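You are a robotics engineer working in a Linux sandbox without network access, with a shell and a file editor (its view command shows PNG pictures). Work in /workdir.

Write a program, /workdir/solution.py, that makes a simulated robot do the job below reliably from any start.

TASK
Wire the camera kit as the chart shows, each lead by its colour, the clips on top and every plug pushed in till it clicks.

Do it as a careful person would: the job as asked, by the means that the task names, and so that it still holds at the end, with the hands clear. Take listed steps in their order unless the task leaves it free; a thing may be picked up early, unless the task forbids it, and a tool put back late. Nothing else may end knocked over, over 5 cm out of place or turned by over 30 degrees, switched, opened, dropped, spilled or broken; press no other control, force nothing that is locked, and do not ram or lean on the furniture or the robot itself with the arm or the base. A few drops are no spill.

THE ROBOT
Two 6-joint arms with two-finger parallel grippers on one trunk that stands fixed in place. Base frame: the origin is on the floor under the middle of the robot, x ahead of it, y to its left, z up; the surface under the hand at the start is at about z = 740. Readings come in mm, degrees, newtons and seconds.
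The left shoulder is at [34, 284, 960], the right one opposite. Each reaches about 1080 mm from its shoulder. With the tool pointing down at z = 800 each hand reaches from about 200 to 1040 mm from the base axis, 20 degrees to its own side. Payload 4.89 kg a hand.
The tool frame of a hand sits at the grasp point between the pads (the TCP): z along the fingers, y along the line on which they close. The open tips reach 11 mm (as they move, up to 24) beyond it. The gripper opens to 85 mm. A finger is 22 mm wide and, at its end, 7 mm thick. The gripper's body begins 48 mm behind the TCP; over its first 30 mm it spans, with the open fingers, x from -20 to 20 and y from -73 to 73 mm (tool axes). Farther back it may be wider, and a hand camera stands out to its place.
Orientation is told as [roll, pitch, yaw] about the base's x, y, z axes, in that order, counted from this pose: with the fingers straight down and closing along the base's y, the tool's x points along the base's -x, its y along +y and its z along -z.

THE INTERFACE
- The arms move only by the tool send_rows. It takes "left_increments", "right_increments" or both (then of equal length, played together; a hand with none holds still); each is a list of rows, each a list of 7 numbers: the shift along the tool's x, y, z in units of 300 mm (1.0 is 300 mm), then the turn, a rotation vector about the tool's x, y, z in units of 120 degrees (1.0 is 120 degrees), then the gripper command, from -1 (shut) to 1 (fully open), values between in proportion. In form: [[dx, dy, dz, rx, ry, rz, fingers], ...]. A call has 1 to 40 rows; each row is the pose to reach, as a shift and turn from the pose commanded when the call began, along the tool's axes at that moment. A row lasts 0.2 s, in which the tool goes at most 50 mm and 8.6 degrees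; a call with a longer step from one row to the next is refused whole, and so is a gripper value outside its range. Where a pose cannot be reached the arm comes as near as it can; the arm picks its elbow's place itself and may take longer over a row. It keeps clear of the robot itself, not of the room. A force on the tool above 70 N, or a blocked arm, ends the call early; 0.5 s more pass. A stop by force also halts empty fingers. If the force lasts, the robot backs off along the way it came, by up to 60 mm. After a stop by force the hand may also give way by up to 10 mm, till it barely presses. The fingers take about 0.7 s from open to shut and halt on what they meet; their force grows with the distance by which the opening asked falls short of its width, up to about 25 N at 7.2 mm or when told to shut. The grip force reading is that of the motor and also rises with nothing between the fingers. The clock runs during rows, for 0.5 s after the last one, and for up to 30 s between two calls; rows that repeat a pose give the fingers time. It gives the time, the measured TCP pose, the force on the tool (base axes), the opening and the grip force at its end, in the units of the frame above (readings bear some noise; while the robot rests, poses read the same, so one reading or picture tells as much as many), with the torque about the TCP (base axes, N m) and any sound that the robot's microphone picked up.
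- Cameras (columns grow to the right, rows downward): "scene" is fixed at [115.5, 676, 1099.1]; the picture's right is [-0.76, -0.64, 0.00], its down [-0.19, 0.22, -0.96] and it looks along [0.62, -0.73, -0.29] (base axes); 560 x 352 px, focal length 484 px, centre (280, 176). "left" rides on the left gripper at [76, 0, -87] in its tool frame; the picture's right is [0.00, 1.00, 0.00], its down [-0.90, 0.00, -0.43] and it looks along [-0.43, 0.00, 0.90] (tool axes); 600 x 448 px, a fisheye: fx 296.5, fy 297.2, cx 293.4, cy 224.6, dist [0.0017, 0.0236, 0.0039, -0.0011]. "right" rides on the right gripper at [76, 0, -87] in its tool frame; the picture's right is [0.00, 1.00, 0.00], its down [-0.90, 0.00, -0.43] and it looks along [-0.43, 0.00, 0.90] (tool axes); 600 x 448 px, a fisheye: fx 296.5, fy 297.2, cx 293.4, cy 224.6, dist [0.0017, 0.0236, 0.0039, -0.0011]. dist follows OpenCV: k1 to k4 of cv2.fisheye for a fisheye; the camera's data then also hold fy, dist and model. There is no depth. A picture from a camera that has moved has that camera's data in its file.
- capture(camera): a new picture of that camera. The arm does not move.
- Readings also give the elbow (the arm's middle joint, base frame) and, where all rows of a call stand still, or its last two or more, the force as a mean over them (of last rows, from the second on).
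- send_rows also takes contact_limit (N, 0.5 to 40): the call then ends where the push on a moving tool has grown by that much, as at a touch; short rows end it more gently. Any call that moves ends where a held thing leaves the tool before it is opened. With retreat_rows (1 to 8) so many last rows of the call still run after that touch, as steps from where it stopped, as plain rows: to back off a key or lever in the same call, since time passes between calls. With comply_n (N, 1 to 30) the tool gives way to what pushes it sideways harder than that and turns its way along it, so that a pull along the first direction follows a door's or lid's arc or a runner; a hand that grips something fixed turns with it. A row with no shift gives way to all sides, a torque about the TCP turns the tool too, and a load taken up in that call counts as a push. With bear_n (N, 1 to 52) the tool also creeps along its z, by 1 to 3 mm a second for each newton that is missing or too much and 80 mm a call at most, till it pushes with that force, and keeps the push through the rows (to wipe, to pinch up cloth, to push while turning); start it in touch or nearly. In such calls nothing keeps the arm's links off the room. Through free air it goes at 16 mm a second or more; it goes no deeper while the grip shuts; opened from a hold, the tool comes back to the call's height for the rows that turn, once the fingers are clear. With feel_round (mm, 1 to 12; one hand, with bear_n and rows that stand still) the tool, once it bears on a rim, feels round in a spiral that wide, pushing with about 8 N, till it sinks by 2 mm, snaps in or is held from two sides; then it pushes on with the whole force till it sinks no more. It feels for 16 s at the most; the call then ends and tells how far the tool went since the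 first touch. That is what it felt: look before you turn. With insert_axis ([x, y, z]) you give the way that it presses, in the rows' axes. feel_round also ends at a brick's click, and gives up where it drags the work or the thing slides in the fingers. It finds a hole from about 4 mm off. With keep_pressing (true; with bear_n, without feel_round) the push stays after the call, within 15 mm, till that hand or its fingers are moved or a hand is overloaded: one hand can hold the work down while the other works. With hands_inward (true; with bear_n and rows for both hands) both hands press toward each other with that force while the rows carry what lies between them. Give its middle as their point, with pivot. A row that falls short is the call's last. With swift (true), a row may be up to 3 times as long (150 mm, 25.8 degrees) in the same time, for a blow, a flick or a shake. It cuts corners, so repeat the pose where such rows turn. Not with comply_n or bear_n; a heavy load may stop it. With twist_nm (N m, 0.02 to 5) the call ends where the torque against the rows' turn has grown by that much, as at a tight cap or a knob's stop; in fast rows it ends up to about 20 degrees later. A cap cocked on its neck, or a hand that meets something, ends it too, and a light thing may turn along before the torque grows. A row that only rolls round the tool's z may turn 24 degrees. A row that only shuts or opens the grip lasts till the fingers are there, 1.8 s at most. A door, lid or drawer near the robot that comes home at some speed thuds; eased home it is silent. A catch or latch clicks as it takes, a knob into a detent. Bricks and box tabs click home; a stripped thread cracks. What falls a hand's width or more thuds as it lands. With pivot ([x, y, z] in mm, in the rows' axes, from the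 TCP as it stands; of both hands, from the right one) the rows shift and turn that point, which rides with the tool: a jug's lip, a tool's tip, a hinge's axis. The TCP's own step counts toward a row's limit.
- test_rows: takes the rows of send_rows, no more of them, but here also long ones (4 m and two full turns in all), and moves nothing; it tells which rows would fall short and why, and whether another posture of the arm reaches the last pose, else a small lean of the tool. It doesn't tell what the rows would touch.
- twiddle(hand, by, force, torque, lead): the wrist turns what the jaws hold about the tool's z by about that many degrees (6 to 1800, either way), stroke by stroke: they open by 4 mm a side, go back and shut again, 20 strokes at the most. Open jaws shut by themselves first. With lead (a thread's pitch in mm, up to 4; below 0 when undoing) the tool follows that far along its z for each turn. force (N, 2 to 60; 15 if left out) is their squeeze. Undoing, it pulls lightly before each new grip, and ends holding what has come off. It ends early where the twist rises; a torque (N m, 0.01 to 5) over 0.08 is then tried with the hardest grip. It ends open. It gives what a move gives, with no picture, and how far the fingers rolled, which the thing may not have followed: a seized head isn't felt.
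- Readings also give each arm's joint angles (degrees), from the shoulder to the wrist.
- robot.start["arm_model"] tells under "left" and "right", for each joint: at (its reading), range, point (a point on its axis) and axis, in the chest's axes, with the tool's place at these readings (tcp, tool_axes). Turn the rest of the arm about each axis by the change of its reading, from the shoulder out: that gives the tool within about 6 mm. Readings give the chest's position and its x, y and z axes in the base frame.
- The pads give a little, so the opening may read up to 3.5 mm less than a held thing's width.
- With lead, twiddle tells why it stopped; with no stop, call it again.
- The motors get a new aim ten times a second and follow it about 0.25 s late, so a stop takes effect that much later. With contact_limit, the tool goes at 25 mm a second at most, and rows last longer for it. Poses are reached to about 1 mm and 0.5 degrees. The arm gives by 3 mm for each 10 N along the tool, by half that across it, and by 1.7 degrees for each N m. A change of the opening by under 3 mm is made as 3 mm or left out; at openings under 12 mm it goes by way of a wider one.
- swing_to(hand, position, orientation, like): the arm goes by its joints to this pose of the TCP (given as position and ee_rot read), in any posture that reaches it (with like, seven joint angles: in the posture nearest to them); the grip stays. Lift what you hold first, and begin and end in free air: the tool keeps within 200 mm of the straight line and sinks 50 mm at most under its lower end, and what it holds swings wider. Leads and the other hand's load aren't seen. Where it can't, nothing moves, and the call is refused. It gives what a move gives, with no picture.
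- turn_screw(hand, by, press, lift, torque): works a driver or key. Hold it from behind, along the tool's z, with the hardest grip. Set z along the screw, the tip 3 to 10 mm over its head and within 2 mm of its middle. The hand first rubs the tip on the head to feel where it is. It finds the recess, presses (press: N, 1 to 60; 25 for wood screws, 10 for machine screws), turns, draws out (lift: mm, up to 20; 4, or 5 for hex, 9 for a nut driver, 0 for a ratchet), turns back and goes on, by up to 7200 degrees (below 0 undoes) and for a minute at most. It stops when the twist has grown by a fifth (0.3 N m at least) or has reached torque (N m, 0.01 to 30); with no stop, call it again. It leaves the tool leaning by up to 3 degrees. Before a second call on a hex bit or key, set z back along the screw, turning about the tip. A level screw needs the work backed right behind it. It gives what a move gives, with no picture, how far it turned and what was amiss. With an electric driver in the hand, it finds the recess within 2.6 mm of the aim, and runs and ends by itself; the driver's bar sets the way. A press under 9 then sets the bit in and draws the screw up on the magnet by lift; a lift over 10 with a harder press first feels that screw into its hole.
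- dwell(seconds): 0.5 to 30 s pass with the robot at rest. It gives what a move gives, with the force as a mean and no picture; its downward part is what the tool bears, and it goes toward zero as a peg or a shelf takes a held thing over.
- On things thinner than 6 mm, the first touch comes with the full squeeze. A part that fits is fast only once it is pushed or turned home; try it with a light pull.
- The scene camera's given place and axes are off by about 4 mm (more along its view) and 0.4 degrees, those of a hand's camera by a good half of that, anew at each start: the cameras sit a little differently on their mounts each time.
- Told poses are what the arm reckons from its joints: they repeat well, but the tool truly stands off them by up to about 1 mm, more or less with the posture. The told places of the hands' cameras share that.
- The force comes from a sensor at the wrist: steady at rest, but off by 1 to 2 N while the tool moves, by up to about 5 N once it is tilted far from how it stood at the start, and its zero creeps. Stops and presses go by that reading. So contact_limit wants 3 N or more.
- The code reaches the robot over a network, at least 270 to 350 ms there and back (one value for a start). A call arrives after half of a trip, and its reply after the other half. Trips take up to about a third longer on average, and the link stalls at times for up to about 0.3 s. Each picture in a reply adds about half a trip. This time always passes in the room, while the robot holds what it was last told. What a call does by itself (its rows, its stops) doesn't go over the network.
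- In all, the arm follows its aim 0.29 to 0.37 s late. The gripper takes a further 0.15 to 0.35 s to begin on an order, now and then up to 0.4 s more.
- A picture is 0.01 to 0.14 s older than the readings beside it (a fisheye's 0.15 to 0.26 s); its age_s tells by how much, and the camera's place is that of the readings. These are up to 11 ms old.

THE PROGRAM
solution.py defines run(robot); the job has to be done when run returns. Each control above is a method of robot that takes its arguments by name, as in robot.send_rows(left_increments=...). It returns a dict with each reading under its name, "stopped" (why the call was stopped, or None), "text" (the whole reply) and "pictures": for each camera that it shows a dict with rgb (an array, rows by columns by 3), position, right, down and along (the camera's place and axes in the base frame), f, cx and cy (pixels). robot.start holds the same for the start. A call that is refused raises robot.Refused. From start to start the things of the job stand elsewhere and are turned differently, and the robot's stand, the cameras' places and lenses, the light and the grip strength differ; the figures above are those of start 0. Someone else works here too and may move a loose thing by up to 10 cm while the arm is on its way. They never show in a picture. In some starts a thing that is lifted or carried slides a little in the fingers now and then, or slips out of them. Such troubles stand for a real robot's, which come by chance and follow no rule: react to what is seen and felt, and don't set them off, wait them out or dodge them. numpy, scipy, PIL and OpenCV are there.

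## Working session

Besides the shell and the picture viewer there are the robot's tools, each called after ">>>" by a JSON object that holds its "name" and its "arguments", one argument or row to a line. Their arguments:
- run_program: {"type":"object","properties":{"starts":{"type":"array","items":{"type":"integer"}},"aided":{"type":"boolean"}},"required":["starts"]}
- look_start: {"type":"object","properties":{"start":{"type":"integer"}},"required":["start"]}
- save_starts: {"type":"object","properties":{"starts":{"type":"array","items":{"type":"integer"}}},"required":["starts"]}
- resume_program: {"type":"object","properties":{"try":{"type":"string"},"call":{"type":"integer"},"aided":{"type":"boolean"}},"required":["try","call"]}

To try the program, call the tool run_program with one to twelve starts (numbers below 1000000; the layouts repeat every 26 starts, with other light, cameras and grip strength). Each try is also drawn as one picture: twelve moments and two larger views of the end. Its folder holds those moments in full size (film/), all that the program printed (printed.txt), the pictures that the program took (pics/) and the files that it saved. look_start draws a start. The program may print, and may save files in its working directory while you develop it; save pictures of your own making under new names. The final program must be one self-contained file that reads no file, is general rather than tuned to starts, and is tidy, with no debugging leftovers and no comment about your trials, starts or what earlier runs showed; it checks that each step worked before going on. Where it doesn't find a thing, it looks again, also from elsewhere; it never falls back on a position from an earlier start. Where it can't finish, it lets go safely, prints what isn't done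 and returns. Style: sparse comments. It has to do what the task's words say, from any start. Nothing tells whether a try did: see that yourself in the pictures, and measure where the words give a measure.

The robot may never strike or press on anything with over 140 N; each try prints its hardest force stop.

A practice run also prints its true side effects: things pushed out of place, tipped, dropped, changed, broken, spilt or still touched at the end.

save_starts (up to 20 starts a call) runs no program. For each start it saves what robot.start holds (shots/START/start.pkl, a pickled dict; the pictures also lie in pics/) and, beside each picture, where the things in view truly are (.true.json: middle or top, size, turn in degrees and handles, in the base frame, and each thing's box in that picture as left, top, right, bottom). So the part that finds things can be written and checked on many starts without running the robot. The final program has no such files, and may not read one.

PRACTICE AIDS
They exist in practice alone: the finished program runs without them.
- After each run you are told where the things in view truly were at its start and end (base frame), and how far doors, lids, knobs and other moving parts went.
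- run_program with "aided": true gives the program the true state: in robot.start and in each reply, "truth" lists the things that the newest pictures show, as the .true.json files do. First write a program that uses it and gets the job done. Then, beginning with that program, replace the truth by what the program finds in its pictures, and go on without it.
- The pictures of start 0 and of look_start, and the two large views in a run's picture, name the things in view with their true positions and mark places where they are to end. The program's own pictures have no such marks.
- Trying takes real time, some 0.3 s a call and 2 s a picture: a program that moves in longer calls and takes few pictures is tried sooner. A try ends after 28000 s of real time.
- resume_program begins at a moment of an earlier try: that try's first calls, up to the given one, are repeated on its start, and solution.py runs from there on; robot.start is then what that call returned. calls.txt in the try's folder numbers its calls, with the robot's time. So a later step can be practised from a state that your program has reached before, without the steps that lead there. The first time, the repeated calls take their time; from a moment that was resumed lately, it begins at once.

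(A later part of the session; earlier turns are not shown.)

>>> {"name": "run_program", "arguments": {
  "starts": [0,1,2],
  "aided": true
}}

```text
start 0: the program ran to its end; ended at 341 s after 185 calls; force stops 0; side effects: none; picture: runs/009_start0/film.png
truly, at the start (base frame, mm): red lead middle [562.0, 169.0, 743.0]; red plug middle [701.0, 219.0, 747.0], turned -95.0 degrees; red plug middle [674.0, 71.0, 746.0], turned -104.0 degrees; yellow lead middle [586.0, 266.0, 744.0]; yellow plug middle [670.0, 380.0, 746.0], turned -63.0 degrees; yellow plug middle [731.0, 268.0, 746.0], turned -63.0 degrees; green lead middle [664.0, -15.0, 743.0]; green plug middle [775.0, 74.0, 746.0], turned -78.0 degrees; green plug middle [803.0, -51.0, 746.0], turned -78.0 degrees; blue lead middle [523.0, -109.0, 743.0]; blue plug middle [641.0, -40.0, 747.0], turned -89.0 degrees; blue plug middle [660.0, -162.0, 746.0], turned -86.0 degrees; black lead middle [651.0, -342.0, 743.0]; black plug middle [791.0, -365.0, 746.0], turned -126.0 degrees; black plug middle [716.0, -468.0, 746.0], turned -126.0 degrees
truly, at the end (base frame, mm): red lead middle [683.0, 196.0, 747.0]; red plug middle [818.0, 340.0, 766.0], turned -89.0 degrees; red plug middle [760.0, 34.0, 747.0], turned -115.0 degrees; yellow lead middle [697.0, 125.0, 753.0]; yellow plug middle [818.0, 235.0, 766.0], turned -90.0 degrees; yellow plug middle [819.0, 16.0, 766.0], turned -90.0 degrees; green lead middle [693.0, 45.0, 752.0]; green plug middle [819.0, 130.0, 766.0], turned -90.0 degrees; green plug middle [818.0, -42.0, 766.0], turned -90.0 degrees; blue lead middle [692.0, -143.0, 750.0]; blue plug middle [819.0, -73.0, 766.0], turned -90.0 degrees; blue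 plug middle [819.0, -205.0, 766.0], turned -90.0 degrees; black lead middle [707.0, -248.0, 752.0]; black plug middle [817.0, -108.0, 766.0], turned -90.0 degrees; black plug middle [817.0, -392.0, 766.0], turned -90.0 degrees
25), ([686.0, 241.0], 11)], 'green': [([798.0, -51.0], 12), ([770.0, 75.0], 13)], 'blue': [([635.0, -38.0], 1), ([655.0, -162.0], 4)], 'black': [([713.0, -466.0], -37), ([789.0, -363.0], -36)]}
[6] red DOOR [695.8 218.7 746. ] -6 0.88 clutter 0 False
[13] DOOR seen [-2.2  0.7  0. ] 1.0
[15]  in 0 0 7.3 [-5.5 -0.1  0.3] 
[16]  home 15.6 [15.6  0.5 -1.6] [-1.4 -0.1 -0.1] snap
[20] red port 1 [674.   79.8 746. ] -36 0.91 clutter 0 False
[27] port 1 seen [-1.9  0.   0. ] 0.92
[29]  in 0 0 6.4 [-4.4  1.8  0.9] 
[30]  home 14.4 [14.4 -0.2 -1.1] [-1.1  1.1 -1.3] snap
[34] yellow port 2 [731.  262.7 746. ] 43 0.88 clutter 0 False
[41] port 2 seen [-1.3 -0.   0. ] 0.83
[43]  in 0 0 6.2 [-7.   0.8  1.1] 
[44]  home 14.2 [14.2 -0.3 -1.2] [-29.9   4.    2.7] snap
[50] yellow YARD [669.  349.5 746. ] 74 0.86 clutter 0 False
[57] YARD seen [-1.9  0.2  0. ] 0.99
[59]  in 0 0 6.7 [-3.7  1.4  0.2] 
[60]  home 14.1 [14.1 -0.4 -0.9] [-0.1 -0.2 -1.2] snap
[64] green TILL [769.6  72.7 746. ] 12 0.86 clutter 43 False
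[74] green TILL [707.4  59.4 746. ] 4 0.89 clutter 3 False
[76] no hold at [707.  59.]: fingertips 11.6 mm up, opening 22.1
[79] green TILL [709.1  63.5 746. ] 3 0.87 clutter 176 False
[89] green TILL [636.8  65.4 746. ] 15 0.88 clutter 79 False
[99] green TILL [580.1  63.  746. ] 43 0.91 clutter 2 False
[106] TILL seen [-1.6 -1.   0. ] 0.98
[108]  in 0 0 6.3 [-4.4 -1.1  0.6] 
[109]  home 13.5 [13.5 -0.3 -0.9] [-2.1  0.6 -0.6] snap
[114] green port 4 [776.5 -50.9 746. ] 11 0.9 clutter 0 False
[121] port 4 seen [-0.3 -0.2  0. ] 0.99
[123]  in 0 0 6.0 [-6.1 -0.1  1.4] 
[124]  home 13.6 [13.6  0.3 -1.3] [-1.   0.6 -0.4] snap
[128] blue RECORDER [ 656.1 -162.3  746. ] 7 0.89 clutter 0 False
[135] RECORDER seen [-0.7 -0.3  0. ] 0.99
[137]  in 0 0 6.7 [-3.2  0.1 -2. ] 
[138]  home 14.2 [14.2  0.2 -0.7] [-1.4 -0.2 -0.9] snap
[142] blue UPLINK [654.    6.4 746. ] 47 0.91 clutter 0 False
[149] UPLINK seen [-0.6 -2.   0. ] 0.96
[151]  in 0 0 6.9 [-4.6 -0.4 -0.4] 
[152]  home 14.5 [14.5  0.4 -1. ] [-0.8 -0.1 -1.3] snap
[156] black DC IN [ 789.2 -363.6  746.5] -36 0.92 clutter 0 False
[163] DC IN seen [-0.8 -0.7  0. ] 1.0
[165]  in 0 0 5.2 [-8.4 -2.2  1.8] 
[166]  home 15.1 [15.1  0.1 -0.7] [-26.3  -3.1   3.5] snap
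[172] black SUPPLY [ 704.5 -439.8  746.5] -65 0.93 clutter 0 False
[179] SUPPLY seen [-0.7 -0.   0. ] 1.0
[181]  in 0 0 5.2 [-10.3   0.2   1. ] 
[182]  home 15.4 [15.4  0.2 -1.2] [-26.2  -0.3   2.2] snap
[185] not done: []
[185] real 688 in calls 667 pictures 38 84

start 1: the program ran to its end; ended at 280 s after 142 calls; force stops 0; side effects: none; picture: runs/009_start1/film.png
truly, at the start (base frame, mm): red lead middle [535.0, 192.0, 744.0]; red plug middle [646.0, 285.0, 747.0], turned -76.0 degrees; red plug middle [674.0, 154.0, 746.0], turned -79.0 degrees; yellow lead middle [610.0, 435.0, 743.0]; yellow plug middle [746.0, 479.0, 746.0], turned -99.0 degrees; yellow plug middle [726.0, 352.0, 746.0], turned -99.0 degrees; green lead middle [595.0, 193.0, 744.0]; green plug middle [738.0, 176.0, 746.0], turned -125.0 degrees; green plug middle [666.0, 69.0, 747.0], turned -122.0 degrees; blue lead middle [562.0, -20.0, 744.0]; blue plug middle [699.0, -23.0, 746.0], turned -121.0 degrees; blue plug middle [643.0, -149.0, 746.0], turned -124.0 degrees; black lead middle [505.0, -150.0, 743.0]; black plug middle [602.0, -27.0, 746.0], turned -54.0 degrees; black plug middle [643.0, -192.0, 746.0], turned -81.0 degrees
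truly, at the end (base frame, mm): red lead middle [661.0, 334.0, 752.0]; red plug middle [769.0, 490.0, 766.0], turned -90.0 degrees; red plug middle [768.0, 195.0, 766.0], turned -91.0 degrees; yellow lead middle [655.0, 319.0, 747.0]; yellow plug middle [754.0, 481.0, 746.0], turned -63.0 degrees; yellow plug middle [769.0, 166.0, 766.0], turned -90.0 degrees; green lead middle [599.0, 188.0, 744.0]; green plug middle [741.0, 174.0, 746.0], turned -121.0 degrees; green plug middle [662.0, 51.0, 746.0], turned -132.0 degrees; blue lead middle [594.0, 53.0, 748.0]; blue plug middle [768.0, 76.0, 766.0], turned -87.0 degrees; blue plug middle [612.0, -104.0, 746.0], turned -148.0 degrees; black lead middle [656.0, -95.0, 755.0]; black plug middle [767.0, 42.0, 766.0], turned -90.0 degrees; black plug middle [767.0, -242.0, 766.0], turned -90.0 degrees
 ] 1.0
[15]  in 0 0 6.4 [-7.2 -0.3  0.7] 
[16]  home 14.7 [14.7 -0.3 -1.6] [-27.7   1.5   4. ] snap
[22] red port 1 [668.5 161.3 746. ] -52 0.9 clutter 0 False
[29] port 1 seen [-3.2 -1.8  0. ] 1.0
[31]  in 0 0 7.0 [-3.8 -0.5  0.9] 
[32]  home 14.5 [14.5 -0.4 -0.9] [-1.5 -1.5 -1.6] snap
[36] yellow port 2 [721.4 352.8 746. ] -9 0.87 clutter 0 False
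[43] port 2 seen [-3.1 -1.8  0. ] 0.94
[45]  in 0 0 6.3 [-3.8 -0.3  0.9] 
[46]  home 14.3 [14.3 -0.3 -0.7] [-2.2 -0.1 -0.1] snap
[50] yellow YARD [746.4 476.6 746. ] 24 0.81 clutter 140 True
[50] no free hold on the yellow lead
[52] yellow YARD [747.7 476.7 746. ] 24 0.84 clutter 115 True
[52] no free hold on the yellow lead
[54] yellow YARD [748.3 477.  746. ] 24 0.84 clutter 100 True
[54] no free hold on the yellow lead
[56] yellow YARD [747.6 476.4 746. ] 24 0.85 clutter 101 True
[56] no free hold on the yellow lead
[58] yellow YARD [747.8 476.5 746. ] 24 0.84 clutter 104 True
[58] no free hold on the yellow lead
[60] green port 4 [735.5 178.  746. ] -30 0.88 clutter 300 True
[60] no free hold on the green lead
[62] green TILL [735.5 178.5 746. ] -30 0.87 clutter 294 True
[62] no free hold on the green lead
[64] green TILL [734.4 179.2 746. ] -30 0.87 clutter 303 True
[64] no free hold on the green lead
[66] green TILL [735.1 178.7 746. ] -29 0.86 clutter 301 True
[66] no free hold on the green lead
[68] green TILL [735.1 178.9 746. ] -30 0.87 clutter 304 True
[68] no free hold on the green lead
[70] green TILL [734.9 178.9 746. ] -30 0.86 clutter 302 True
[70] no free hold on the green lead
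[72] blue UPLINK [695.6 -21.3 746. ] -30 0.88 clutter 0 False
[79] UPLINK seen [-2.6 -3.6  0. ] 0.99
[81]  in 0 0 5.7 [-7.4  0.9 -0.7] 
[82]  home 15.0 [15.  -0.4 -0.9] [-2.4 -0.6 -0.5] snap
[87] blue RECORDER [ 639.3 -145.8  746. ] -38 0.89 clutter 0 False
[94] RECORDER seen [-2.  -2.3  0. ] 0.95
[96]  in 0 0 6.4 [-5.4 -1.   1.2] 
[97]  home 15.7 [15.7 -0.2 -1.4] [ 2.6  0.1 -1.9] snap
[102] black DC IN [600.6 -28.6 746.5] 33 0.87 clutter 228 False
[113] black DC IN [540.6 -67.  746.5] 31 0.92 clutter 0 False
[120] DC IN seen [-2.1 -3.   0. ] 0.98
[122]  in 0 0 5.3 [-8.7 -1.9  2.6] 
[123]  home 15.4 [15.4 -0.2 -0.7] [-24.6  -6.1   4.4] snap
[129] black SUPPLY [ 641.7 -189.2  746.5] -39 0.9 clutter 0 False
[136] SUPPLY seen [-0.7 -1.5  0. ] 1.0
[138]  in 0 0 5.4 [-8.6 -1.2  2. ] 
[139]  home 15.9 [15.9 -0.6 -0.6] [-27.1  -1.8   3.3] snap
[142] not done: ['YARD', 'TILL', 'port 4']
[142] real 517 in calls 487 pictures 37 80

start 2: the program ran to its end; ended at 278 s after 150 calls; force stops 0; side effects: none; picture: runs/009_start2/film.png
truly, at the start (base frame, mm): red lead middle [528.0, 233.0, 744.0]; red plug middle [671.0, 234.0, 746.0], turned -116.0 degrees; red plug middle [615.0, 119.0, 747.0], turned -116.0 degrees; yellow lead middle [582.0, 363.0, 743.0]; yellow plug middle [714.0, 419.0, 746.0], turned -94.0 degrees; yellow plug middle [705.0, 291.0, 746.0], turned -94.0 degrees; green lead middle [595.0, 157.0, 743.0]; green plug middle [737.0, 176.0, 746.0], turned -109.0 degrees; green plug middle [696.0, 55.0, 746.0], turned -109.0 degrees; blue lead middle [479.0, -130.0, 743.0]; blue plug middle [547.0, -4.0, 746.0], turned -55.0 degrees; blue plug middle [620.0, -109.0, 746.0], turned -56.0 degrees; black lead middle [462.0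, -235.0, 744.0]; black plug middle [591.0, -177.0, 747.0], turned -90.0 degrees; black plug middle [586.0, -306.0, 746.0], turned -96.0 degrees
truly, at the end (base frame, mm): red lead middle [661.0, 234.0, 754.0]; red plug middle [769.0, 390.0, 766.0], turned -90.0 degrees; red plug middle [768.0, 95.0, 766.0], turned -91.0 degrees; yellow lead middle [652.0, 198.0, 754.0]; yellow plug middle [769.0, 285.0, 766.0], turned -90.0 degrees; yellow plug middle [769.0, 66.0, 766.0], turned -90.0 degrees; green lead middle [643.0, 91.0, 751.0]; green plug middle [769.0, 180.0, 766.0], turned -90.0 degrees; green plug middle [768.0, 8.0, 766.0], turned -90.0 degrees; blue lead middle [642.0, -93.0, 751.0]; blue plug middle [769.0, -23.0, 766.0], turned -90.0 degrees; blue plug middle [769.0, -155.0, 766.0], turned -90.0 degrees; black lead middle [657.0, -198.0, 752.0]; black plug middle [767.0, -58.0, 766.0], turned -90.0 degrees; black plug middle [767.0, -342.0, 766.0], turned -90.0 degrees
[3] Kit(origin=array([780. ,  94.5, 740. ]), yaw=np.float64(0.1)) {'red': [([664.0, 237.0], -24), ([608.0, 123.0], -24)], 'yellow': [([696.0, 293.0], 0), ([641.0, 285.0], -169)], 'green': [([690.0, 58.0], -16), ([731.0, 180.0], -15)], 'blue': [([615.0, -113.0], 34), ([543.0, -6.0], 34)], 'black': [([583.0, -306.0], -7), ([588.0, -177.0], 0)]}
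[6] red DOOR [665.8 236.  746. ] -26 0.89 clutter 0 False
[13] DOOR seen [-1.6  1.1  0. ] 1.0
[15]  in 0 0 6.6 [-3.8  1.6 -0.1] 
[16]  home 14.2 [14.2  0.4 -0.4] [-2.9  0.8  1.2] snap
[20] red port 1 [614.8 126.3 746. ] -52 0.92 clutter 0 False
[27] port 1 seen [-1.3  0.7  0. ] 1.0
[29]  in 0 0 6.6 [-3.2  0.3 -1.8] 
[30]  home 13.4 [13.4 -0.  -0.1] [-4.4 -0.5  0.4] snap
[34] yellow port 2 [699.  291.6 746. ] -2 0.84 clutter 1 False
[41] port 2 seen [-1.5  0.5  0. ] 0.86
[43]  in 0 0 6.1 [-5.6  1.7 -1.9] 
[44]  home 12.7 [12.7 -0.1 -0.5] [-4.3  0.2  0.7] snap
[50] yellow YARD [712.8 411.8 746. ] 46 0.88 clutter 0 False
[57] YARD seen [-1.4  0.4  0. ] 1.0
[59]  in 0 0 6.3 [-6.6  0.7 -1.2] 
[60]  home 13.0 [13.   0.4 -1. ] [-3.8 -1.1  0.4] snap
[64] green port 4 [691.2  56.1 746. ] -18 0.89 clutter 0 False
[71] port 4 seen [-1.2  0.6  0. ] 0.99
[73]  in 0 0 6.7 [-5.2  2.  -0.7] 
[74]  home 13.1 [13.1 -0.1 -0.5] [-1.4  0.  -0.7] snap
[78] green TILL [732.9 179.1 746. ] -24 0.88 clutter 0 False
[85] TILL seen [-1.6 -0.8  0. ] 1.0
[87]  in 0 0 6.7 [-6.3  2.1  1.1] 
[88]  home 13.1 [13.1  0.3 -0.2] [-3.7  2.4  0.8] snap
[93] blue RECORDER [ 615.8 -112.   746. ] 35 0.88 clutter 0 False
[100] RECORDER seen [-1.6  0.3  0. ] 0.86
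[102]  in 0 0 6.8 [-5.   1.3  1. ] 
[103]  home 13.3 [13.3  0.2 -0.4] [-4.8 -1.3  1.1] snap
[107] blue UPLINK [546.1  10.5 746. ] 55 0.89 clutter 0 False
[114] UPLINK seen [-1.  -1.2  0. ] 0.89
[116]  in 0 0 6.3 [-6.1 -1.4  1.3] 
[117]  home 12.9 [12.9  0.3 -0.1] [-4.5 -1.1  1. ] snap
[121] black DC IN [ 617.1 -201.7  746.5] -12 0.88 clutter 0 False
[128] DC IN seen [-0.9 -0.1  0. ] 0.99
[130]  in 0 0 4.9 [-0.9 -0.1  0.1] 
[131]  home 10.5 [10.5  0.1  0. ] [-0.8 -0.3 -0.1] snap
[137] black SUPPLY [ 590.1 -306.4  746.5] -58 0.87 clutter 0 False
[144] SUPPLY seen [-1.6  1.1  0. ] 1.0
[146]  in 0 0 5.3 [-1.9 -0.6 -0.1] 
[147]  home 10.8 [10.8 -0.2 -0.2] [-2.2 -0.5  2.4] snap
[150] not done: []
[150] real 561 in calls 542 pictures 34 76
```

```bash
cd /workdir && nproc && cat lib.py && cat > lg.py <<'EOF'
import pickle, sys, numpy as np
def load(run): return pickle.load(open(f'runs/{run}/log.pkl','rb'))
def show(run, a, b, colour=None):
    st, log = load(run)
    for i in range(a-1, min(b, len(log))):
        name, kw, r, t = log[i]
        side = 'left' if 'left_increments' in kw else 'right' if 'right_increments' in kw else kw.get('camera', kw.get('hand','left'))
        if name == 'capture':
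            s = ''
            for th in r.get('truth', []):
                if 'plug' in th['name'] and (colour is None or colour in th['name']):
                    s += f" {th['name']} {th.get('middle')} {th.get('turn', th.get('turned'))};"
            print(i+1, name, side, s)
        else:
            n = len(kw.get(side+'_increments', []))
            print(i+1, name, side, n, {k:v for k,v in kw.items() if 'incre' not in k}, 't', r.get('t'), r.get(side+'_position'), r.get(side+'_ee_rot'), 'F', r.get(side+'_force'), 'T', r.get(side+'_wrist_torque'), 'w', r.get(side+'_gripper_width'), r.get('heard'), '|', r.get('stopped'))
if __name__ == '__main__':
    show(sys.argv[1], int(sys.argv[2]), int(sys.argv[3]), sys.argv[4] if len(sys.argv) > 4 else None)
EOF
python3 -c "
import lg
st,log=lg.load('009_start0')
print(log[5][2]['truth'][:3])
print(log[29][2]['text'])
"; python3 lg.py 009_start0 20 50 red; python3 lg.py 009_start1 86 115 blue
```

```text
2
import numpy as np, cv2, pickle
from scipy.spatial.transform import Rotation as Rot
R0=np.diag([-1.,1,-1])
def ori(roll=0,pitch=0,yaw=0):
    return Rot.from_euler('xyz',[roll,pitch,yaw],degrees=True).as_matrix()@R0
class Cam:
    def __init__(s,p):
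        s.rgb=p['rgb']; s.o=np.array(p['position'],float)
        M=np.array([p['right'],p['down'],p['along']],float)
        u,_,vt=np.linalg.svd(M); s.M=u@vt
        s.fx=p['f']; s.fy=p.get('fy',p['f']); s.cx=p['cx']; s.cy=p['cy']
        s.k=np.array(p['dist']) if p.get('model')=='fisheye' else None
    def project(s,P):
        q=(np.asarray(P,float)-s.o)@s.M.T
        if s.k is None:
            return np.stack([s.fx*q[...,0]/q[...,2]+s.cx,s.fy*q[...,1]/q[...,2]+s.cy],-1)
        r=np.hypot(q[...,0],q[...,1])+1e-9; t=np.arctan2(r,q[...,2]); t2=t*t
        d=t*(1+t2*(s.k[0]+t2*(s.k[1]+t2*(s.k[2]+t2*s.k[3]))))/r
        return np.stack([s.fx*q[...,0]*d+s.cx,s.fy*q[...,1]*d+s.cy],-1)
    def ray(s,uv):
        uv=np.asarray(uv,float); a=(uv[...,0]-s.cx)/s.fx; b=(uv[...,1]-s.cy)/s.fy
        if s.k is None: v=np.stack([a,b,np.ones_like(a)],-1); v/=np.linalg.norm(v,axis=-1,keepdims=True); return v@s.M
        d=np.hypot(a,b)+1e-9; t=d.copy()
        for _ in range(12):
            t2=t*t; t=d/(1+t2*(s.k[0]+t2*(s.k[1]+t2*(s.k[2]+t2*s.k[3]))))
        return np.stack([a/d*np.sin(t),b/d*np.sin(t),np.cos(t)],-1)@s.M
    def onz(s,uv,z):
        v=s.ray(uv); return s.o+v*((z-s.o[2])/v[...,2:3])
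    def sample(s,P,interp=cv2.INTER_CUBIC):
        uv=s.project(P).astype(np.float32)
        return cv2.remap(s.rgb,uv[...,0],uv[...,1],interp)
def plane(o,u,v,nu,nv):
    a,b=np.meshgrid(np.arange(nu),np.arange(nv))
    return np.asarray(o,float)+a[...,None]*np.asarray(u,float)+b[...,None]*np.asarray(v,float)
def save(n,im): cv2.imwrite(n,np.ascontiguousarray(im[:,:,::-1]) if im.ndim==3 else im)
def load(s): return pickle.load(open(f'/workdir/shots/{s}/start.pkl','rb'))
def pk(path): return pickle.load(open(path,'rb'))
def camof(path):
    r=pk(path); return Cam(list(r['pictures'].values())[0] if 'pictures' in r else r)
def grid(im,u0,du,v0,dv,step,col=(255,0,255)):
    im=im.copy(); h,w=im.shape[:2]
    for u in np.arange(np.ceil(min(u0,u0+du*w)/step)*step,max(u0,u0+du*w),step):
        c=int(round((u-u0)/du)); cv2.line(im,(c,h-8),(c,h),col); cv2.line(im,(c,0),(c,5),col); cv2.putText(im,f'{u:.0f}',(c-10,h-10),0,.33,col)
    for v in np.arange(np.ceil(min(v0,v0+dv*h)/step)*step,max(v0,v0+dv*h),step):
        c=int(round((v-v0)/dv)); cv2.line(im,(0,c),(8,c),col); cv2.line(im,(w-8,c),(w,c),col); cv2.putText(im,f'{v:.0f}',(10,c+3),0,.33,col)
    return im
CAM_AT=np.array([76.,0,-87])
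def toolcam(c,side='left'):
    import copy
    t=copy.copy(c); a=np.arctan2(.4305,.9025)
    t.M=np.array([[0,1,0],[-np.cos(a),0,-np.sin(a)],[-np.sin(a),0,np.cos(a)]]); t.o=CAM_AT.copy(); return t
import json
def truth(s):
    th={}
    for c in ('scene','left','right'):
        for t in json.load(open(f'/workdir/shots/{s}/pics/000_{c}.true.json'))['things']:
            if 'plug' in t['name']: th[(t['name'],tuple(t['centre']))]=t
    return list(th.values())
[{'name': 'red lead', 'centre': [562.0, 169.0, 743.0], 'corners': [[503.0, 223.0, 742.0], [495.0, 133.0, 742.0], [653.0, 76.0, 746.0], [679.0, 221.0, 748.0]], 'top_z': 748.0}, {'name': 'red plug', 'centre': [701.0, 219.0, 747.0], 'size': [14.0, 13.0, 49.0], 'yaw': -95.0, 'tilt': 87, 'foot_top_z': [739.0, 755.0]}, {'name': 'red plug', 'centre': [674.0, 71.0, 746.0], 'size': [14.0, 13.0, 49.0], 'yaw': -104.0, 'tilt': 90, 'foot_top_z': [740.0, 753.0]}]
t: 60.0
left_position: [814.5, 44.8, 784.4]
left_ee_rot: [0.1, 1.1, 0.1]
left_force: [-1.1, 1.1, -1.3]
left_wrist_torque: [-0.08, 0.08, -0.07]
left_gripper_width: 14.1
left_gripper_force: 24.5
left_joint angles: [17.2, 60.6, 0.0, 50.3, 109.8, 89.7, 17.3]
left_elbow: [411.9, 304.0, 1169.0]
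right_position: [520.6, -520.0, 1029.6]
right_ee_rot: [0.1, 0.0, 0.0]
right_force: [-0.3, 0.0, -0.6]
right_wrist_torque: [-0.01, -0.04, -0.01]
right_gripper_width: 21.6
right_gripper_force: 0.0
right_joint angles: [-28.8, -3.2, 0.0, 109.9, 106.6, 90.0, -28.7]
right_elbow: [42.9, -403.0, 1384.0]
left joints allow a turn about the tool's z of: [190.0, -150.0]
chest position: [0.0, 0.0, 959.9]
chest axes: [[1.0, 0.0, 0.0], [0.0, 1.0, 0.0], [0.0, 0.0, 1.0]]
heard: snap
stopped in row 8 (left hand): the force on the tool changed by as much as was asked; the commanded pose now lies on the row's line, as far along as the tool got
20 capture left  red plug None None; red plug None None;
21 send_rows left 6 {} t 44.5 [673.9, 79.9, 780.9] [0.1, -0.5, -35.7] F [0.1, 0.2, -0.5] T [-0.03, -0.01, 0.0] w 22.1 None | None
22 send_rows left 6 {'contact_limit': 5} t 46.7 [673.9, 79.9, 764.1] [0.1, -0.4, -35.7] F [0.1, -0.2, 0.9] T [-0.01, 0.01, 0.0] w 22.1 None | stopped in row 6 (left hand): the force on the tool changed by as much as was asked; the commanded pose now lies on the row's line, as far along as the tool got
23 send_rows left 1 {} t 47.9 [673.8, 79.8, 765.5] [0.3, 0.1, -35.7] F [0.3, 0.2, 0.2] T [-0.04, 0.02, 0.0] w 22.1 None | None
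24 send_rows left 1 {} t 49.5 [673.8, 79.8, 765.5] [0.3, 0.1, -35.7] F [0.1, 0.3, 0.3] T [-0.04, 0.0, 0.01] w 14.1 None | None
25 capture left  red plug None None; red plug None None;
26 send_rows left 9 {} t 52.8 [782.5, 44.9, 785.3] [0.2, 0.0, -0.3] F [0.3, 0.4, -0.7] T [-0.02, -0.02, -0.03] w 14.1 None | None
27 capture left  red plug None None; red plug None None;
28 send_rows left 2 {} t 54.7 [794.2, 45.1, 785.1] [0.2, 0.0, -0.3] F [-0.3, 0.3, -0.1] T [-0.01, -0.04, -0.03] w 14.1 None | None
29 send_rows left 8 {'contact_limit': 10} t 57.3 [806.5, 44.6, 785.1] [-0.1, 0.5, 0.2] F [-4.4, 1.8, 0.9] T [-0.06, 0.02, -0.01] w 14.1 None | None
30 send_rows left 8 {'contact_limit': 24} t 60.0 [814.5, 44.8, 784.4] [0.1, 1.1, 0.1] F [-1.1, 1.1, -1.3] T [-0.08, 0.08, -0.07] w 14.1 snap | stopped in row 8 (left hand): the force on the tool changed by as much as was asked; the commanded pose now lies on the row's line, as far along as the tool got
31 send_rows left 1 {} t 61.6 [814.2, 44.6, 785.4] [0.0, 0.4, 0.1] F [0.3, 0.1, 0.0] T [0.0, 0.04, -0.02] w 22.1 None | None
32 send_rows left 4 {} t 63.4 [814.0, 44.7, 865.8] [-0.1, -0.8, 0.1] F [0.1, 0.0, -0.3] T [0.02, 0.01, -0.02] w 22.1 None | None
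33 send_rows left 7 {} t 65.8 [736.2, 272.5, 864.4] [-0.5, -0.5, 27.6] F [0.2, 0.5, -0.2] T [-0.03, 0.01, 0.01] w 22.1 None | None
34 capture left  red plug None None; red plug None None;
35 send_rows left 5 {} t 69.4 [731.4, 262.5, 781.0] [-0.2, 0.0, 43.4] F [-0.3, 0.5, -0.4] T [-0.06, -0.07, -0.01] w 22.1 None | None
36 send_rows left 6 {'contact_limit': 5} t 71.7 [731.4, 262.8, 764.4] [-0.1, 0.0, 43.4] F [-0.4, 0.5, 0.5] T [0.0, -0.07, -0.02] w 22.1 None | stopped in row 6 (left hand): the force on the tool changed by as much as was asked; the commanded pose now lies on the row's line, as far along as the tool got
37 send_rows left 1 {} t 72.8 [730.9, 263.0, 765.5] [-0.2, -0.1, 43.4] F [-0.5, 0.5, -0.5] T [-0.06, -0.09, -0.04] w 22.1 None | None
38 send_rows left 1 {} t 74.4 [730.9, 262.9, 765.6] [-0.2, -0.1, 43.4] F [-0.5, 0.5, -0.3] T [-0.05, -0.09, -0.04] w 14.1 None | None
39 capture left  red plug None None; red plug None None;
40 send_rows left 16 {} t 79.1 [782.2, 15.7, 784.9] [-0.1, 0.0, 0.0] F [-0.3, 0.2, -0.5] T [-0.04, -0.08, -0.05] w 14.1 None | None
41 capture left  red plug None None; red plug None None;
42 send_rows left 2 {} t 81.0 [794.7, 15.9, 784.9] [-0.1, -0.1, 0.0] F [0.4, 0.2, -0.6] T [-0.02, 0.03, -0.01] w 14.1 None | None
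43 send_rows left 8 {'contact_limit': 10} t 83.6 [806.9, 15.8, 785.4] [-0.1, 0.2, 0.0] F [-7.0, 0.8, 1.1] T [-0.14, -0.01, -0.02] w 14.1 None | None
44 send_rows left 8 {'contact_limit': 24} t 86.2 [814.9, 15.7, 784.4] [0.2, 1.6, 0.0] F [-29.9, 4.0, 2.7] T [0.01, 0.44, 0.03] w 14.1 snap | None
45 send_rows left 1 {} t 88.6 [814.7, 14.6, 784.4] [0.1, 1.5, -0.1] F [-0.7, -1.6, 0.2] T [-0.18, -0.02, -0.02] w 21.6 None | None
46 send_rows left 4 {} t 90.4 [824.4, 16.2, 865.1] [0.1, -0.4, -0.1] F [0.1, 0.1, -0.8] T [0.0, 0.01, -0.03] w 22.1 None | None
47 send_rows left 10 {} t 93.4 [675.8, 383.4, 865.2] [-0.1, -0.5, 30.5] F [-1.0, 0.7, 0.1] T [-0.08, -0.18, -0.03] w 22.1 None | None
48 capture left  red plug None None; red plug None None;
49 send_rows left 6 {} t 97.0 [673.6, 360.5, 864.9] [-0.1, -0.2, 72.1] F [-0.4, 0.5, -0.1] T [-0.07, -0.06, -0.03] w 22.1 None | None
50 capture left  red plug None None; red plug None None;
86 send_rows right 11 {} t 167.2 [649.4, -153.2, 864.5] [0.0, -0.1, -34.7] F [0.4, -0.1, 0.0] T [0.01, 0.06, 0.0] w 22.0 None | None
87 capture right  blue plug None None; blue plug None None;
88 send_rows right 4 {} t 170.6 [639.9, -145.5, 780.9] [0.0, -0.1, -38.4] F [0.3, -0.5, 0.7] T [0.09, 0.04, 0.02] w 22.0 None | None
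89 send_rows right 6 {'contact_limit': 5} t 172.8 [639.7, -145.5, 764.5] [0.0, -0.1, -38.4] F [0.3, 0.0, 1.2] T [0.01, 0.08, 0.02] w 22.0 None | stopped in row 6 (right hand): the force on the tool changed by as much as was asked; the commanded pose now lies on the row's line, as far along as the tool got
90 send_rows right 1 {} t 174.1 [638.9, -145.9, 765.4] [0.0, -0.1, -37.9] F [0.4, -0.2, 0.5] T [0.03, 0.06, 0.01] w 22.0 None | None
91 send_rows right 1 {} t 175.7 [639.0, -145.9, 765.4] [0.0, -0.1, -37.9] F [0.7, 0.1, 0.3] T [0.0, 0.1, 0.01] w 14.0 None | None
92 capture right  blue plug None None; blue plug None None;
93 send_rows right 9 {} t 179.2 [732.1, -52.7, 785.3] [0.0, -0.1, -0.5] F [0.5, -0.4, -0.2] T [0.03, 0.08, -0.02] w 14.0 None | None
94 capture right  blue plug None None; blue plug None None;
95 send_rows right 2 {} t 181.1 [744.0, -55.2, 785.1] [0.0, -0.2, -0.6] F [0.7, -0.2, -0.7] T [0.03, 0.11, 0.01] w 14.0 None | None
96 send_rows right 8 {'contact_limit': 10} t 183.8 [756.6, -55.4, 785.2] [-0.1, 0.1, 0.0] F [-5.4, -1.0, 1.2] T [0.05, 0.06, -0.02] w 14.0 None | None
97 send_rows right 8 {'contact_limit': 24} t 186.6 [765.9, -55.3, 784.0] [0.1, 1.0, 0.0] F [2.6, 0.1, -1.9] T [0.04, 0.01, 0.0] w 14.0 snap | stopped in row 8 (right hand): the force on the tool changed by as much as was asked; the commanded pose now lies on the row's line, as far along as the tool got
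98 send_rows right 1 {} t 188.6 [765.8, -55.2, 783.9] [-0.1, 0.7, 0.0] F [0.3, -0.2, 0.7] T [0.01, 0.04, 0.0] w 22.0 None | None
99 send_rows right 4 {} t 190.4 [763.6, -55.0, 867.2] [0.1, -0.9, 0.0] F [0.8, -0.2, 0.1] T [0.03, 0.11, -0.01] w 22.0 None | None
100 send_rows right 13 {} t 194.2 [514.9, -518.8, 1027.9] [0.1, -0.6, 0.0] F [-0.1, 0.2, -0.2] T [-0.03, 0.0, -0.01] w 22.0 None | None
101 send_rows left 15 {} t 198.2 [606.9, -18.9, 861.8] [0.3, -0.2, 36.1] F [-0.8, -0.1, -0.3] T [0.0, -0.11, 0.0] w 22.0 None | None
102 capture left  blue plug None None; blue plug None None;
103 send_rows left 4 {} t 201.5 [612.0, -20.0, 779.7] [-0.1, -0.2, 33.4] F [-0.7, -0.5, 0.6] T [0.07, -0.12, 0.02] w 22.0 None | None
104 send_rows left 6 {'contact_limit': 5} t 203.8 [612.3, -20.2, 764.2] [-0.1, -0.2, 33.4] F [-0.7, 0.0, 1.3] T [0.0, -0.09, 0.01] w 22.0 None | stopped in row 6 (left hand): the force on the tool changed by as much as was asked; the commanded pose now lies on the row's line, as far along as the tool got
105 send_rows left 1 {} t 205.0 [613.1, -19.8, 765.3] [-0.1, -0.2, 33.4] F [-1.0, -0.1, 0.4] T [0.0, -0.15, 0.0] w 22.0 None | None
106 send_rows left 1 {} t 206.9 [613.1, -19.9, 765.3] [-0.1, -0.2, 33.4] F [-0.5, -0.5, 0.2] T [0.06, -0.09, 0.01] w 12.9 None | None
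107 send_rows left 7 {} t 209.3 [554.8, -59.4, 767.9] [0.0, 0.2, 33.4] F [0.2, 0.4, -0.2] T [-0.02, -0.03, 0.0] w 12.9 pop | None
108 send_rows left 1 {'contact_limit': 5} t 210.5 [554.9, -59.0, 765.6] [0.0, 0.2, 33.4] F [-0.2, 0.2, 0.4] T [0.0, -0.08, 0.0] w 12.9 None | None
109 send_rows left 1 {} t 212.2 [554.9, -58.9, 765.6] [0.0, 0.2, 33.4] F [-0.2, -0.1, 0.4] T [0.06, -0.09, 0.0] w 22.4 None | None
110 send_rows left 4 {} t 214.0 [554.7, -58.6, 865.3] [-0.1, -0.3, 33.4] F [-0.6, 0.3, 0.1] T [-0.01, -0.13, -0.02] w 22.4 None | None
111 send_rows left 14 {} t 217.9 [519.9, 519.7, 1029.7] [-0.4, -0.1, -0.2] F [-0.5, 0.3, 0.1] T [-0.03, -0.09, -0.02] w 22.4 None | None
112 send_rows right 13 {} t 222.4 [549.5, -60.7, 863.5] [-0.1, 0.1, 33.2] F [0.7, -0.6, 0.3] T [0.07, 0.09, -0.01] w 22.0 None | None
113 capture right  blue plug None None; blue plug None None;
114 send_rows right 4 {} t 225.9 [539.6, -67.2, 779.1] [-0.2, 0.1, 31.2] F [0.6, -0.2, 0.3] T [0.05, 0.07, 0.01] w 22.0 None | None
115 send_rows right 6 {'contact_limit': 5} t 228.1 [539.4, -67.2, 764.6] [-0.1, 0.0, 31.2] F [0.3, -0.5, 1.2] T [0.06, 0.04, 0.02] w 22.0 None | stopped in row 6 (right hand): the force on the tool changed by as much as was asked; the commanded pose now lies on the row's line, as far along as the tool got
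```

View /workdir/runs/009_start0/film.png

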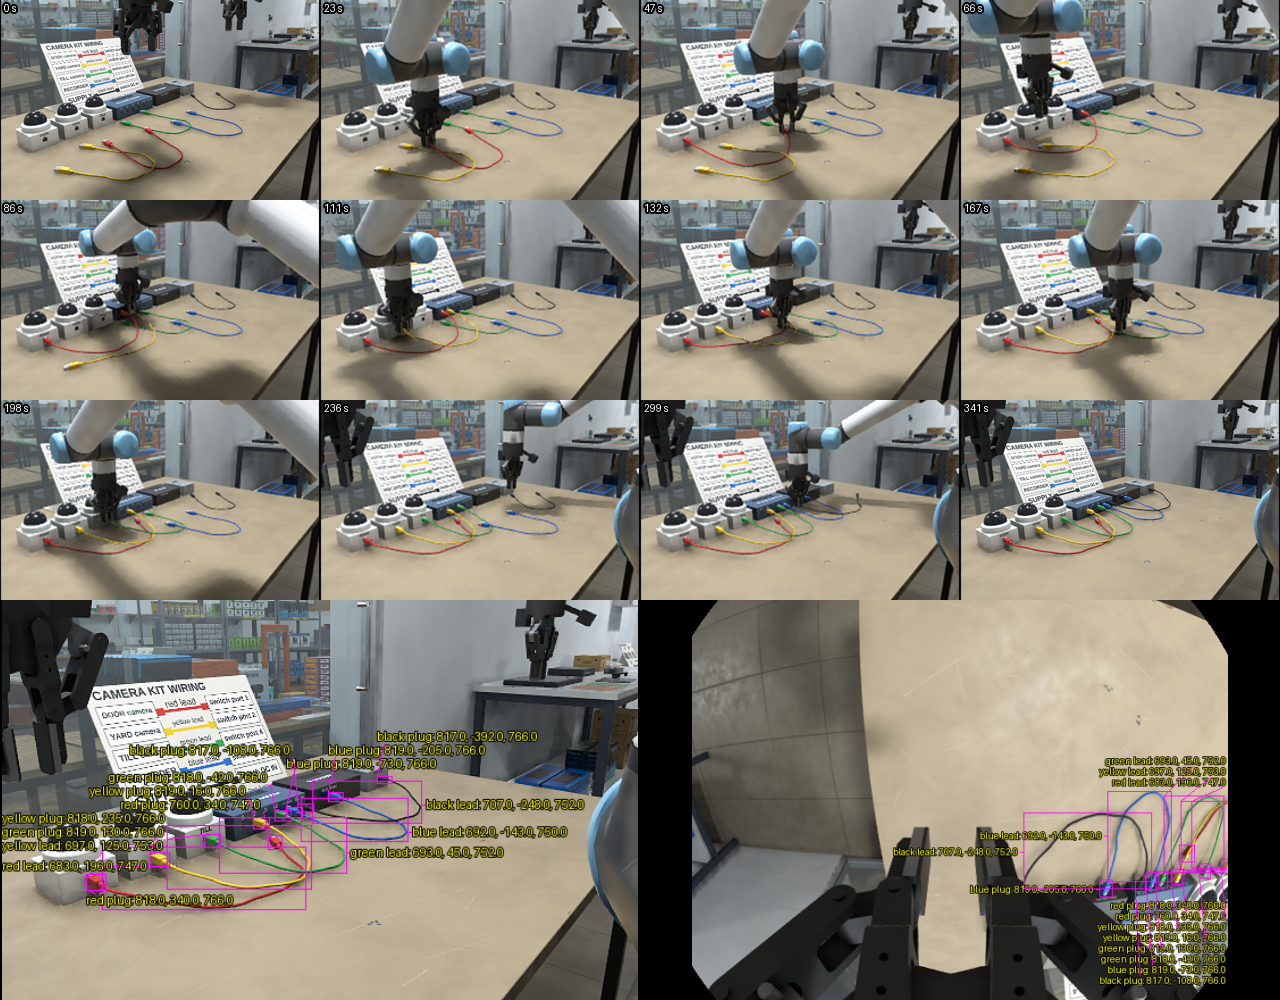

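```bash
cd /workdir && sed -i "s/{th.get('middle')} {th.get('turn', th.get('turned'))};/{th.get('centre')} {th.get('yaw')} t{th.get('tilt')};/" lg.py && for s in 0 1 2; do python3 lg.py 009_start$s 1 300 | grep -a -E "pop|thud|click|left the" | cut -c1-250; done; python3 lg.py 009_start0 62 101 red | cut -c1-230; ls runs/009_start0/pics | head -50 | tr '\n' ' '
```

```text
73 send_rows left 1 {} t 138.2 [712.6, 60.4, 865.0] [-0.1, -0.1, 12.3] F [0.2, 1.6, -0.5] T [-0.06, -0.04, -0.03] w 22.1 pop | None
107 send_rows left 7 {} t 209.3 [554.8, -59.4, 767.9] [0.0, 0.2, 33.4] F [0.2, 0.4, -0.2] T [-0.02, -0.03, 0.0] w 12.9 pop | None
62 send_rows left 4 {} t 119.5 [813.9, 234.8, 865.5] [0.0, -0.7, 0.1] F [0.1, -0.5, -0.4] T [0.03, 0.0, 0.0] w 22.1 None | None
63 send_rows left 5 {} t 121.5 [780.9, 75.9, 865.1] [0.1, -0.4, 10.7] F [-0.2, -0.6, -0.6] T [0.07, -0.03, -0.03] w 22.1 None | None
64 capture left  red plug [819.0, 340.0, 766.0] -90.0 t90; red plug [818.0, 45.0, 766.0] -91.0 t90;
65 send_rows left 4 {} t 124.3 [779.5, 75.1, 781.5] [0.1, -0.3, 12.4] F [0.2, -0.2, 0.0] T [0.03, 0.0, 0.0] w 22.1 None | None
66 send_rows left 6 {'contact_limit': 5} t 126.5 [779.4, 75.0, 764.4] [0.0, -0.3, 12.4] F [0.2, 1.4, 0.3] T [-0.18, 0.0, -0.01] w 22.1 None | stopped in row 6 (left hand): the force on the tool changed by as much as was asked; the
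67 send_rows left 1 {} t 127.7 [778.9, 74.2, 765.3] [-0.2, 0.1, 12.4] F [0.1, 0.7, -0.7] T [-0.05, -0.03, -0.01] w 22.1 None | None
68 send_rows left 1 {} t 129.3 [778.9, 74.1, 765.5] [-0.2, 0.1, 12.4] F [-0.2, 0.4, -0.7] T [-0.05, -0.07, -0.01] w 14.1 None | None
69 send_rows left 7 {} t 131.7 [711.2, 60.1, 768.1] [0.2, 0.1, 12.5] F [1.3, 0.8, -0.5] T [0.01, 0.02, -0.03] w 14.1 None | None
70 send_rows left 1 {'contact_limit': 5} t 132.9 [711.0, 60.2, 765.6] [0.2, 0.2, 12.5] F [1.2, 1.1, 0.3] T [-0.06, 0.02, -0.02] w 14.1 None | None
71 send_rows left 1 {} t 135.2 [711.0, 60.3, 765.6] [0.2, 0.1, 12.5] F [0.6, 1.2, -0.1] T [-0.07, 0.02, -0.01] w 22.1 None | None
72 send_rows left 4 {} t 137.0 [714.1, 61.5, 861.0] [0.1, -0.5, 12.9] F [10.8, 1.3, -10.1] T [0.3, -0.23, 0.17] w 21.6 None | None
73 send_rows left 1 {} t 138.2 [712.6, 60.4, 865.0] [-0.1, -0.1, 12.3] F [0.2, 1.6, -0.5] T [-0.06, -0.04, -0.03] w 22.1 pop | None
74 capture left  red plug [818.0, 340.0, 766.0] -88.0 t90; red plug [791.0, 32.0, 758.0] -84.0 t50;
75 send_rows left 5 {} t 141.4 [707.4, 58.8, 781.3] [-0.1, 0.0, 4.1] F [0.2, 0.1, 0.0] T [-0.02, 0.0, 0.0] w 22.1 None | None
76 send_rows left 6 {'contact_limit': 5} t 143.1 [707.5, 58.9, 775.9] [0.0, 0.0, 4.1] F [0.1, 0.3, 0.6] T [-0.04, -0.03, 0.0] w 22.1 None | stopped in row 4 (left hand): the force on the tool changed by as much as was asked; the c
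77 send_rows left 4 {} t 144.9 [707.2, 59.3, 865.6] [-0.1, -0.1, 4.1] F [-0.3, 0.2, -0.8] T [-0.01, -0.04, -0.04] w 22.1 None | None
78 send_rows left 1 {} t 146.1 [719.2, 60.6, 864.5] [-0.1, 0.0, 4.1] F [0.0, 0.0, -0.5] T [-0.01, -0.02, -0.01] w 22.1 None | None
79 capture left  red plug [818.0, 340.0, 766.0] -89.0 t90; red plug [805.0, 16.0, 746.0] -108.0 t90;
80 send_rows left 7 {} t 149.8 [630.0, 52.5, 781.7] [0.3, 0.0, 13.8] F [0.1, 1.0, 0.6] T [-0.15, 0.0, 0.01] w 22.1 None | None
81 send_rows left 6 {'contact_limit': 5} t 152.0 [630.2, 52.5, 764.2] [0.2, 0.0, 13.8] F [0.3, 0.7, 0.6] T [-0.03, 0.0, 0.01] w 22.1 None | stopped in row 6 (left hand): the force on the tool changed by as much as was asked; the c
82 send_rows left 1 {} t 153.2 [629.9, 53.3, 765.1] [-0.4, 0.2, 13.3] F [0.2, 0.6, -0.3] T [-0.04, -0.01, -0.02] w 22.1 None | None
83 send_rows left 1 {} t 154.8 [629.9, 53.1, 764.9] [-0.4, 0.2, 13.3] F [-0.1, 0.6, -0.6] T [-0.07, -0.04, -0.02] w 4.0 None | None
84 send_rows left 7 {} t 157.2 [561.8, 36.0, 768.5] [-0.2, -0.3, 13.8] F [0.0, -0.6, 0.2] T [0.03, -0.06, -0.03] w 4.0 None | None
85 send_rows left 1 {'contact_limit': 5} t 158.4 [561.8, 36.0, 765.1] [-0.2, -0.2, 13.8] F [0.0, 0.5, -0.4] T [-0.09, -0.07, 0.01] w 4.0 None | None
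86 send_rows left 1 {} t 159.9 [562.0, 35.9, 765.2] [0.1, -0.1, 13.5] F [-0.2, 0.3, 0.0] T [-0.05, -0.05, -0.01] w 22.1 None | None
87 send_rows left 4 {} t 161.7 [562.0, 36.0, 864.5] [0.0, -0.2, 13.5] F [0.0, 0.5, 0.0] T [-0.04, -0.02, -0.02] w 22.1 None | None
88 send_rows left 3 {} t 163.3 [653.0, 48.2, 864.5] [0.0, 0.3, 3.3] F [0.3, 0.5, -0.5] T [-0.08, 0.01, 0.0] w 22.1 None | None
89 capture left  red plug [818.0, 340.0, 766.0] -89.0 t90; red plug [760.0, 34.0, 746.0] -115.0 t90;
90 send_rows left 5 {} t 166.8 [627.7, 63.0, 781.2] [-0.1, 0.1, 14.6] F [-0.3, 0.3, -0.4] T [-0.04, -0.06, 0.02] w 22.1 None | None
91 send_rows left 6 {'contact_limit': 5} t 169.0 [627.3, 62.5, 764.4] [-0.1, 0.1, 14.6] F [-0.1, 0.5, 0.3] T [-0.04, -0.05, -0.02] w 22.1 None | stopped in row 6 (left hand): the force on the tool changed by as much as was asked; 
92 send_rows left 1 {} t 170.2 [626.8, 63.2, 765.4] [-0.1, 0.1, 14.6] F [-0.3, 0.0, -0.5] T [0.01, -0.08, -0.02] w 22.1 None | None
93 send_rows left 1 {} t 171.8 [626.8, 63.2, 765.5] [-0.1, 0.1, 14.6] F [-0.1, -0.2, -0.6] T [0.04, -0.06, -0.01] w 14.1 None | None
94 send_rows left 7 {} t 174.2 [559.2, 45.6, 768.6] [0.0, -0.1, 14.9] F [0.1, 0.1, -0.3] T [0.03, 0.0, -0.03] w 14.1 None | None
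95 send_rows left 1 {'contact_limit': 5} t 175.6 [559.6, 44.9, 765.9] [0.0, -0.2, 14.9] F [0.0, 0.0, -0.3] T [-0.01, -0.06, -0.03] w 14.1 None | stopped in row 1 (left hand): the force on the tool changed by as much as was asked; 
96 send_rows left 1 {} t 177.3 [559.6, 45.1, 765.9] [0.0, -0.1, 14.9] F [-0.2, -0.1, -0.3] T [0.02, -0.04, -0.02] w 22.1 None | None
97 send_rows left 4 {} t 179.2 [559.4, 45.2, 864.7] [0.0, -0.1, 14.9] F [-0.6, 0.1, -0.1] T [-0.01, -0.11, -0.05] w 22.1 None | None
98 send_rows left 1 {} t 180.3 [580.8, 50.5, 865.1] [0.0, -0.1, 14.9] F [-0.2, 0.6, -0.2] T [-0.09, -0.06, -0.04] w 22.1 None | None
99 capture left  red plug [818.0, 340.0, 766.0] -89.0 t90; red plug [760.0, 34.0, 746.0] -116.0 t90;
100 send_rows left 7 {} t 184.2 [580.0, 62.9, 781.9] [0.2, 0.0, 42.8] F [-0.4, 0.5, -0.9] T [-0.08, -0.09, 0.0] w 22.1 None | None
101 send_rows left 6 {'contact_limit': 5} t 186.4 [580.4, 62.6, 764.4] [0.2, 0.0, 42.8] F [-0.5, 0.3, 0.3] T [0.0, -0.06, 0.0] w 22.1 None | stopped in row 6 (left hand): the force on the tool changed by as much as was asked; the 
000_left.json 000_left.png 000_right.json 000_right.png 000_scene.json 000_scene.png 002_left.json 002_left.png 003_right.json 003_right.png 007_left.json 007_left.png 014_left.json 014_left.png 016_left.json 016_left.png 026_left.json 026_left.png 032_left.json 032_left.png 035_left.json 035_left.png 044_left.json 044_left.png 050_left.json 050_left.png 053_left.json 053_left.png 062_left.json 062_left.png 064_left.json 064_left.png 070_left.json 070_left.png 073_left.json 073_left.png 082_left.json 082_left.png 094_left.json 094_left.png 100_left.json 100_left.png 112_left.json 112_left.png 124_left.json 124_left.png 130_left.json 130_left.png 132_left.json 132_left.png 
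```

```bash
cd /workdir && cat dbg.py && head -20 runs/009_start0/calls.txt && cat runs/009_start0/pics/007_left.json && ls runs/009_start0/pics/*.png | wc -l && ls runs/009_start0/pics/*.png | xargs -n1 basename | tr '\n' ' '; python3 lg.py 009_start0 1 300 | grep capture | cut -d' ' -f1,3 | tr '\n' ' '
```

```text
import sys,time,pickle,json,glob
exec(''.join(open(f'/workdir/src/{n}.py').read() for n in ('a_head','b_cam','c_kit','d_plug')))
import lib
COL=dict(red=(255,0,0),yellow=(255,255,0),green=(0,255,0),blue=(0,100,255),black=(255,0,255))
def paint(v,plugs=()):
    m=np.zeros(v.light.shape+(3,))+v.things[...,None]*70+(1-v.free)[...,None]*40
    for c in COL: m=m*(1-v.maps[c][...,None])+v.maps[c][...,None]*COL[c]
    im=v.picture['rgb'].copy()
    for p in plugs:
        sh=shape_of(p.colour); f,l=heading(p.yaw)
        Q=p.at+np.array([a*f+b*l+UP*sh.half_height*sh.keyed for a,b in ((sh.rear,-7),(sh.front,-7),(sh.tip,0),(sh.front,7),(sh.rear,7))])
        uv=v.project(Q); cv2.polylines(im,[(uv*16).astype(np.int32)],True,(255,0,255),1,cv2.LINE_AA,4)
    return np.hstack([im[::-1,::-1],m.astype(np.uint8)[::-1,::-1]])
1 2.9 s send_rows
2 3.2 s capture
3 3.6 s capture
4 12.1 s send_rows
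5 14.2 s send_rows
6 14.6 s capture
7 18.1 s send_rows
8 20.4 s send_rows
9 21.6 s send_rows
10 23.1 s send_rows
11 23.4 s capture
12 26.6 s send_rows
13 26.9 s capture
14 28.5 s send_rows
15 31.3 s send_rows
16 34.2 s send_rows
17 35.8 s send_rows
18 37.6 s send_rows
19 40.2 s send_rows
20 40.5 s capture
{"position": [631.8, 226.8, 952.2], "right": [0.0626, 0.998, -0.0012], "down": [0.8999, -0.0559, 0.4325], "along": [0.4315, -0.0281, -0.9017], "f": 296.5, "cx": 293.4, "cy": 224.6, "fy": 297.2, "dist": [0.0017, 0.0236, 0.0039, -0.0011], "model": "fisheye", "age_s": 0.211}41
000_left.png 000_right.png 000_scene.png 002_left.png 003_right.png 007_left.png 014_left.png 016_left.png 026_left.png 032_left.png 035_left.png 044_left.png 050_left.png 053_left.png 062_left.png 064_left.png 070_left.png 073_left.png 082_left.png 094_left.png 100_left.png 112_left.png 124_left.png 130_left.png 132_left.png 142_right.png 147_right.png 150_right.png 158_right.png 163_right.png 165_right.png 173_right.png 179_right.png 181_right.png 189_right.png 194_right.png 197_right.png 204_right.png 207_right.png 212_right.png 214_right.png 2 left 3 right 6 left 11 left 13 left 20 left 25 left 27 left 34 left 39 left 41 left 48 left 50 left 55 left 57 left 64 left 74 left 79 left 89 left 99 left 104 left 106 left 114 right 119 right 121 right 128 right 133 right 135 right 142 right 147 right 149 right 156 right 161 right 163 right 170 right 172 right 177 right 179 right 
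```

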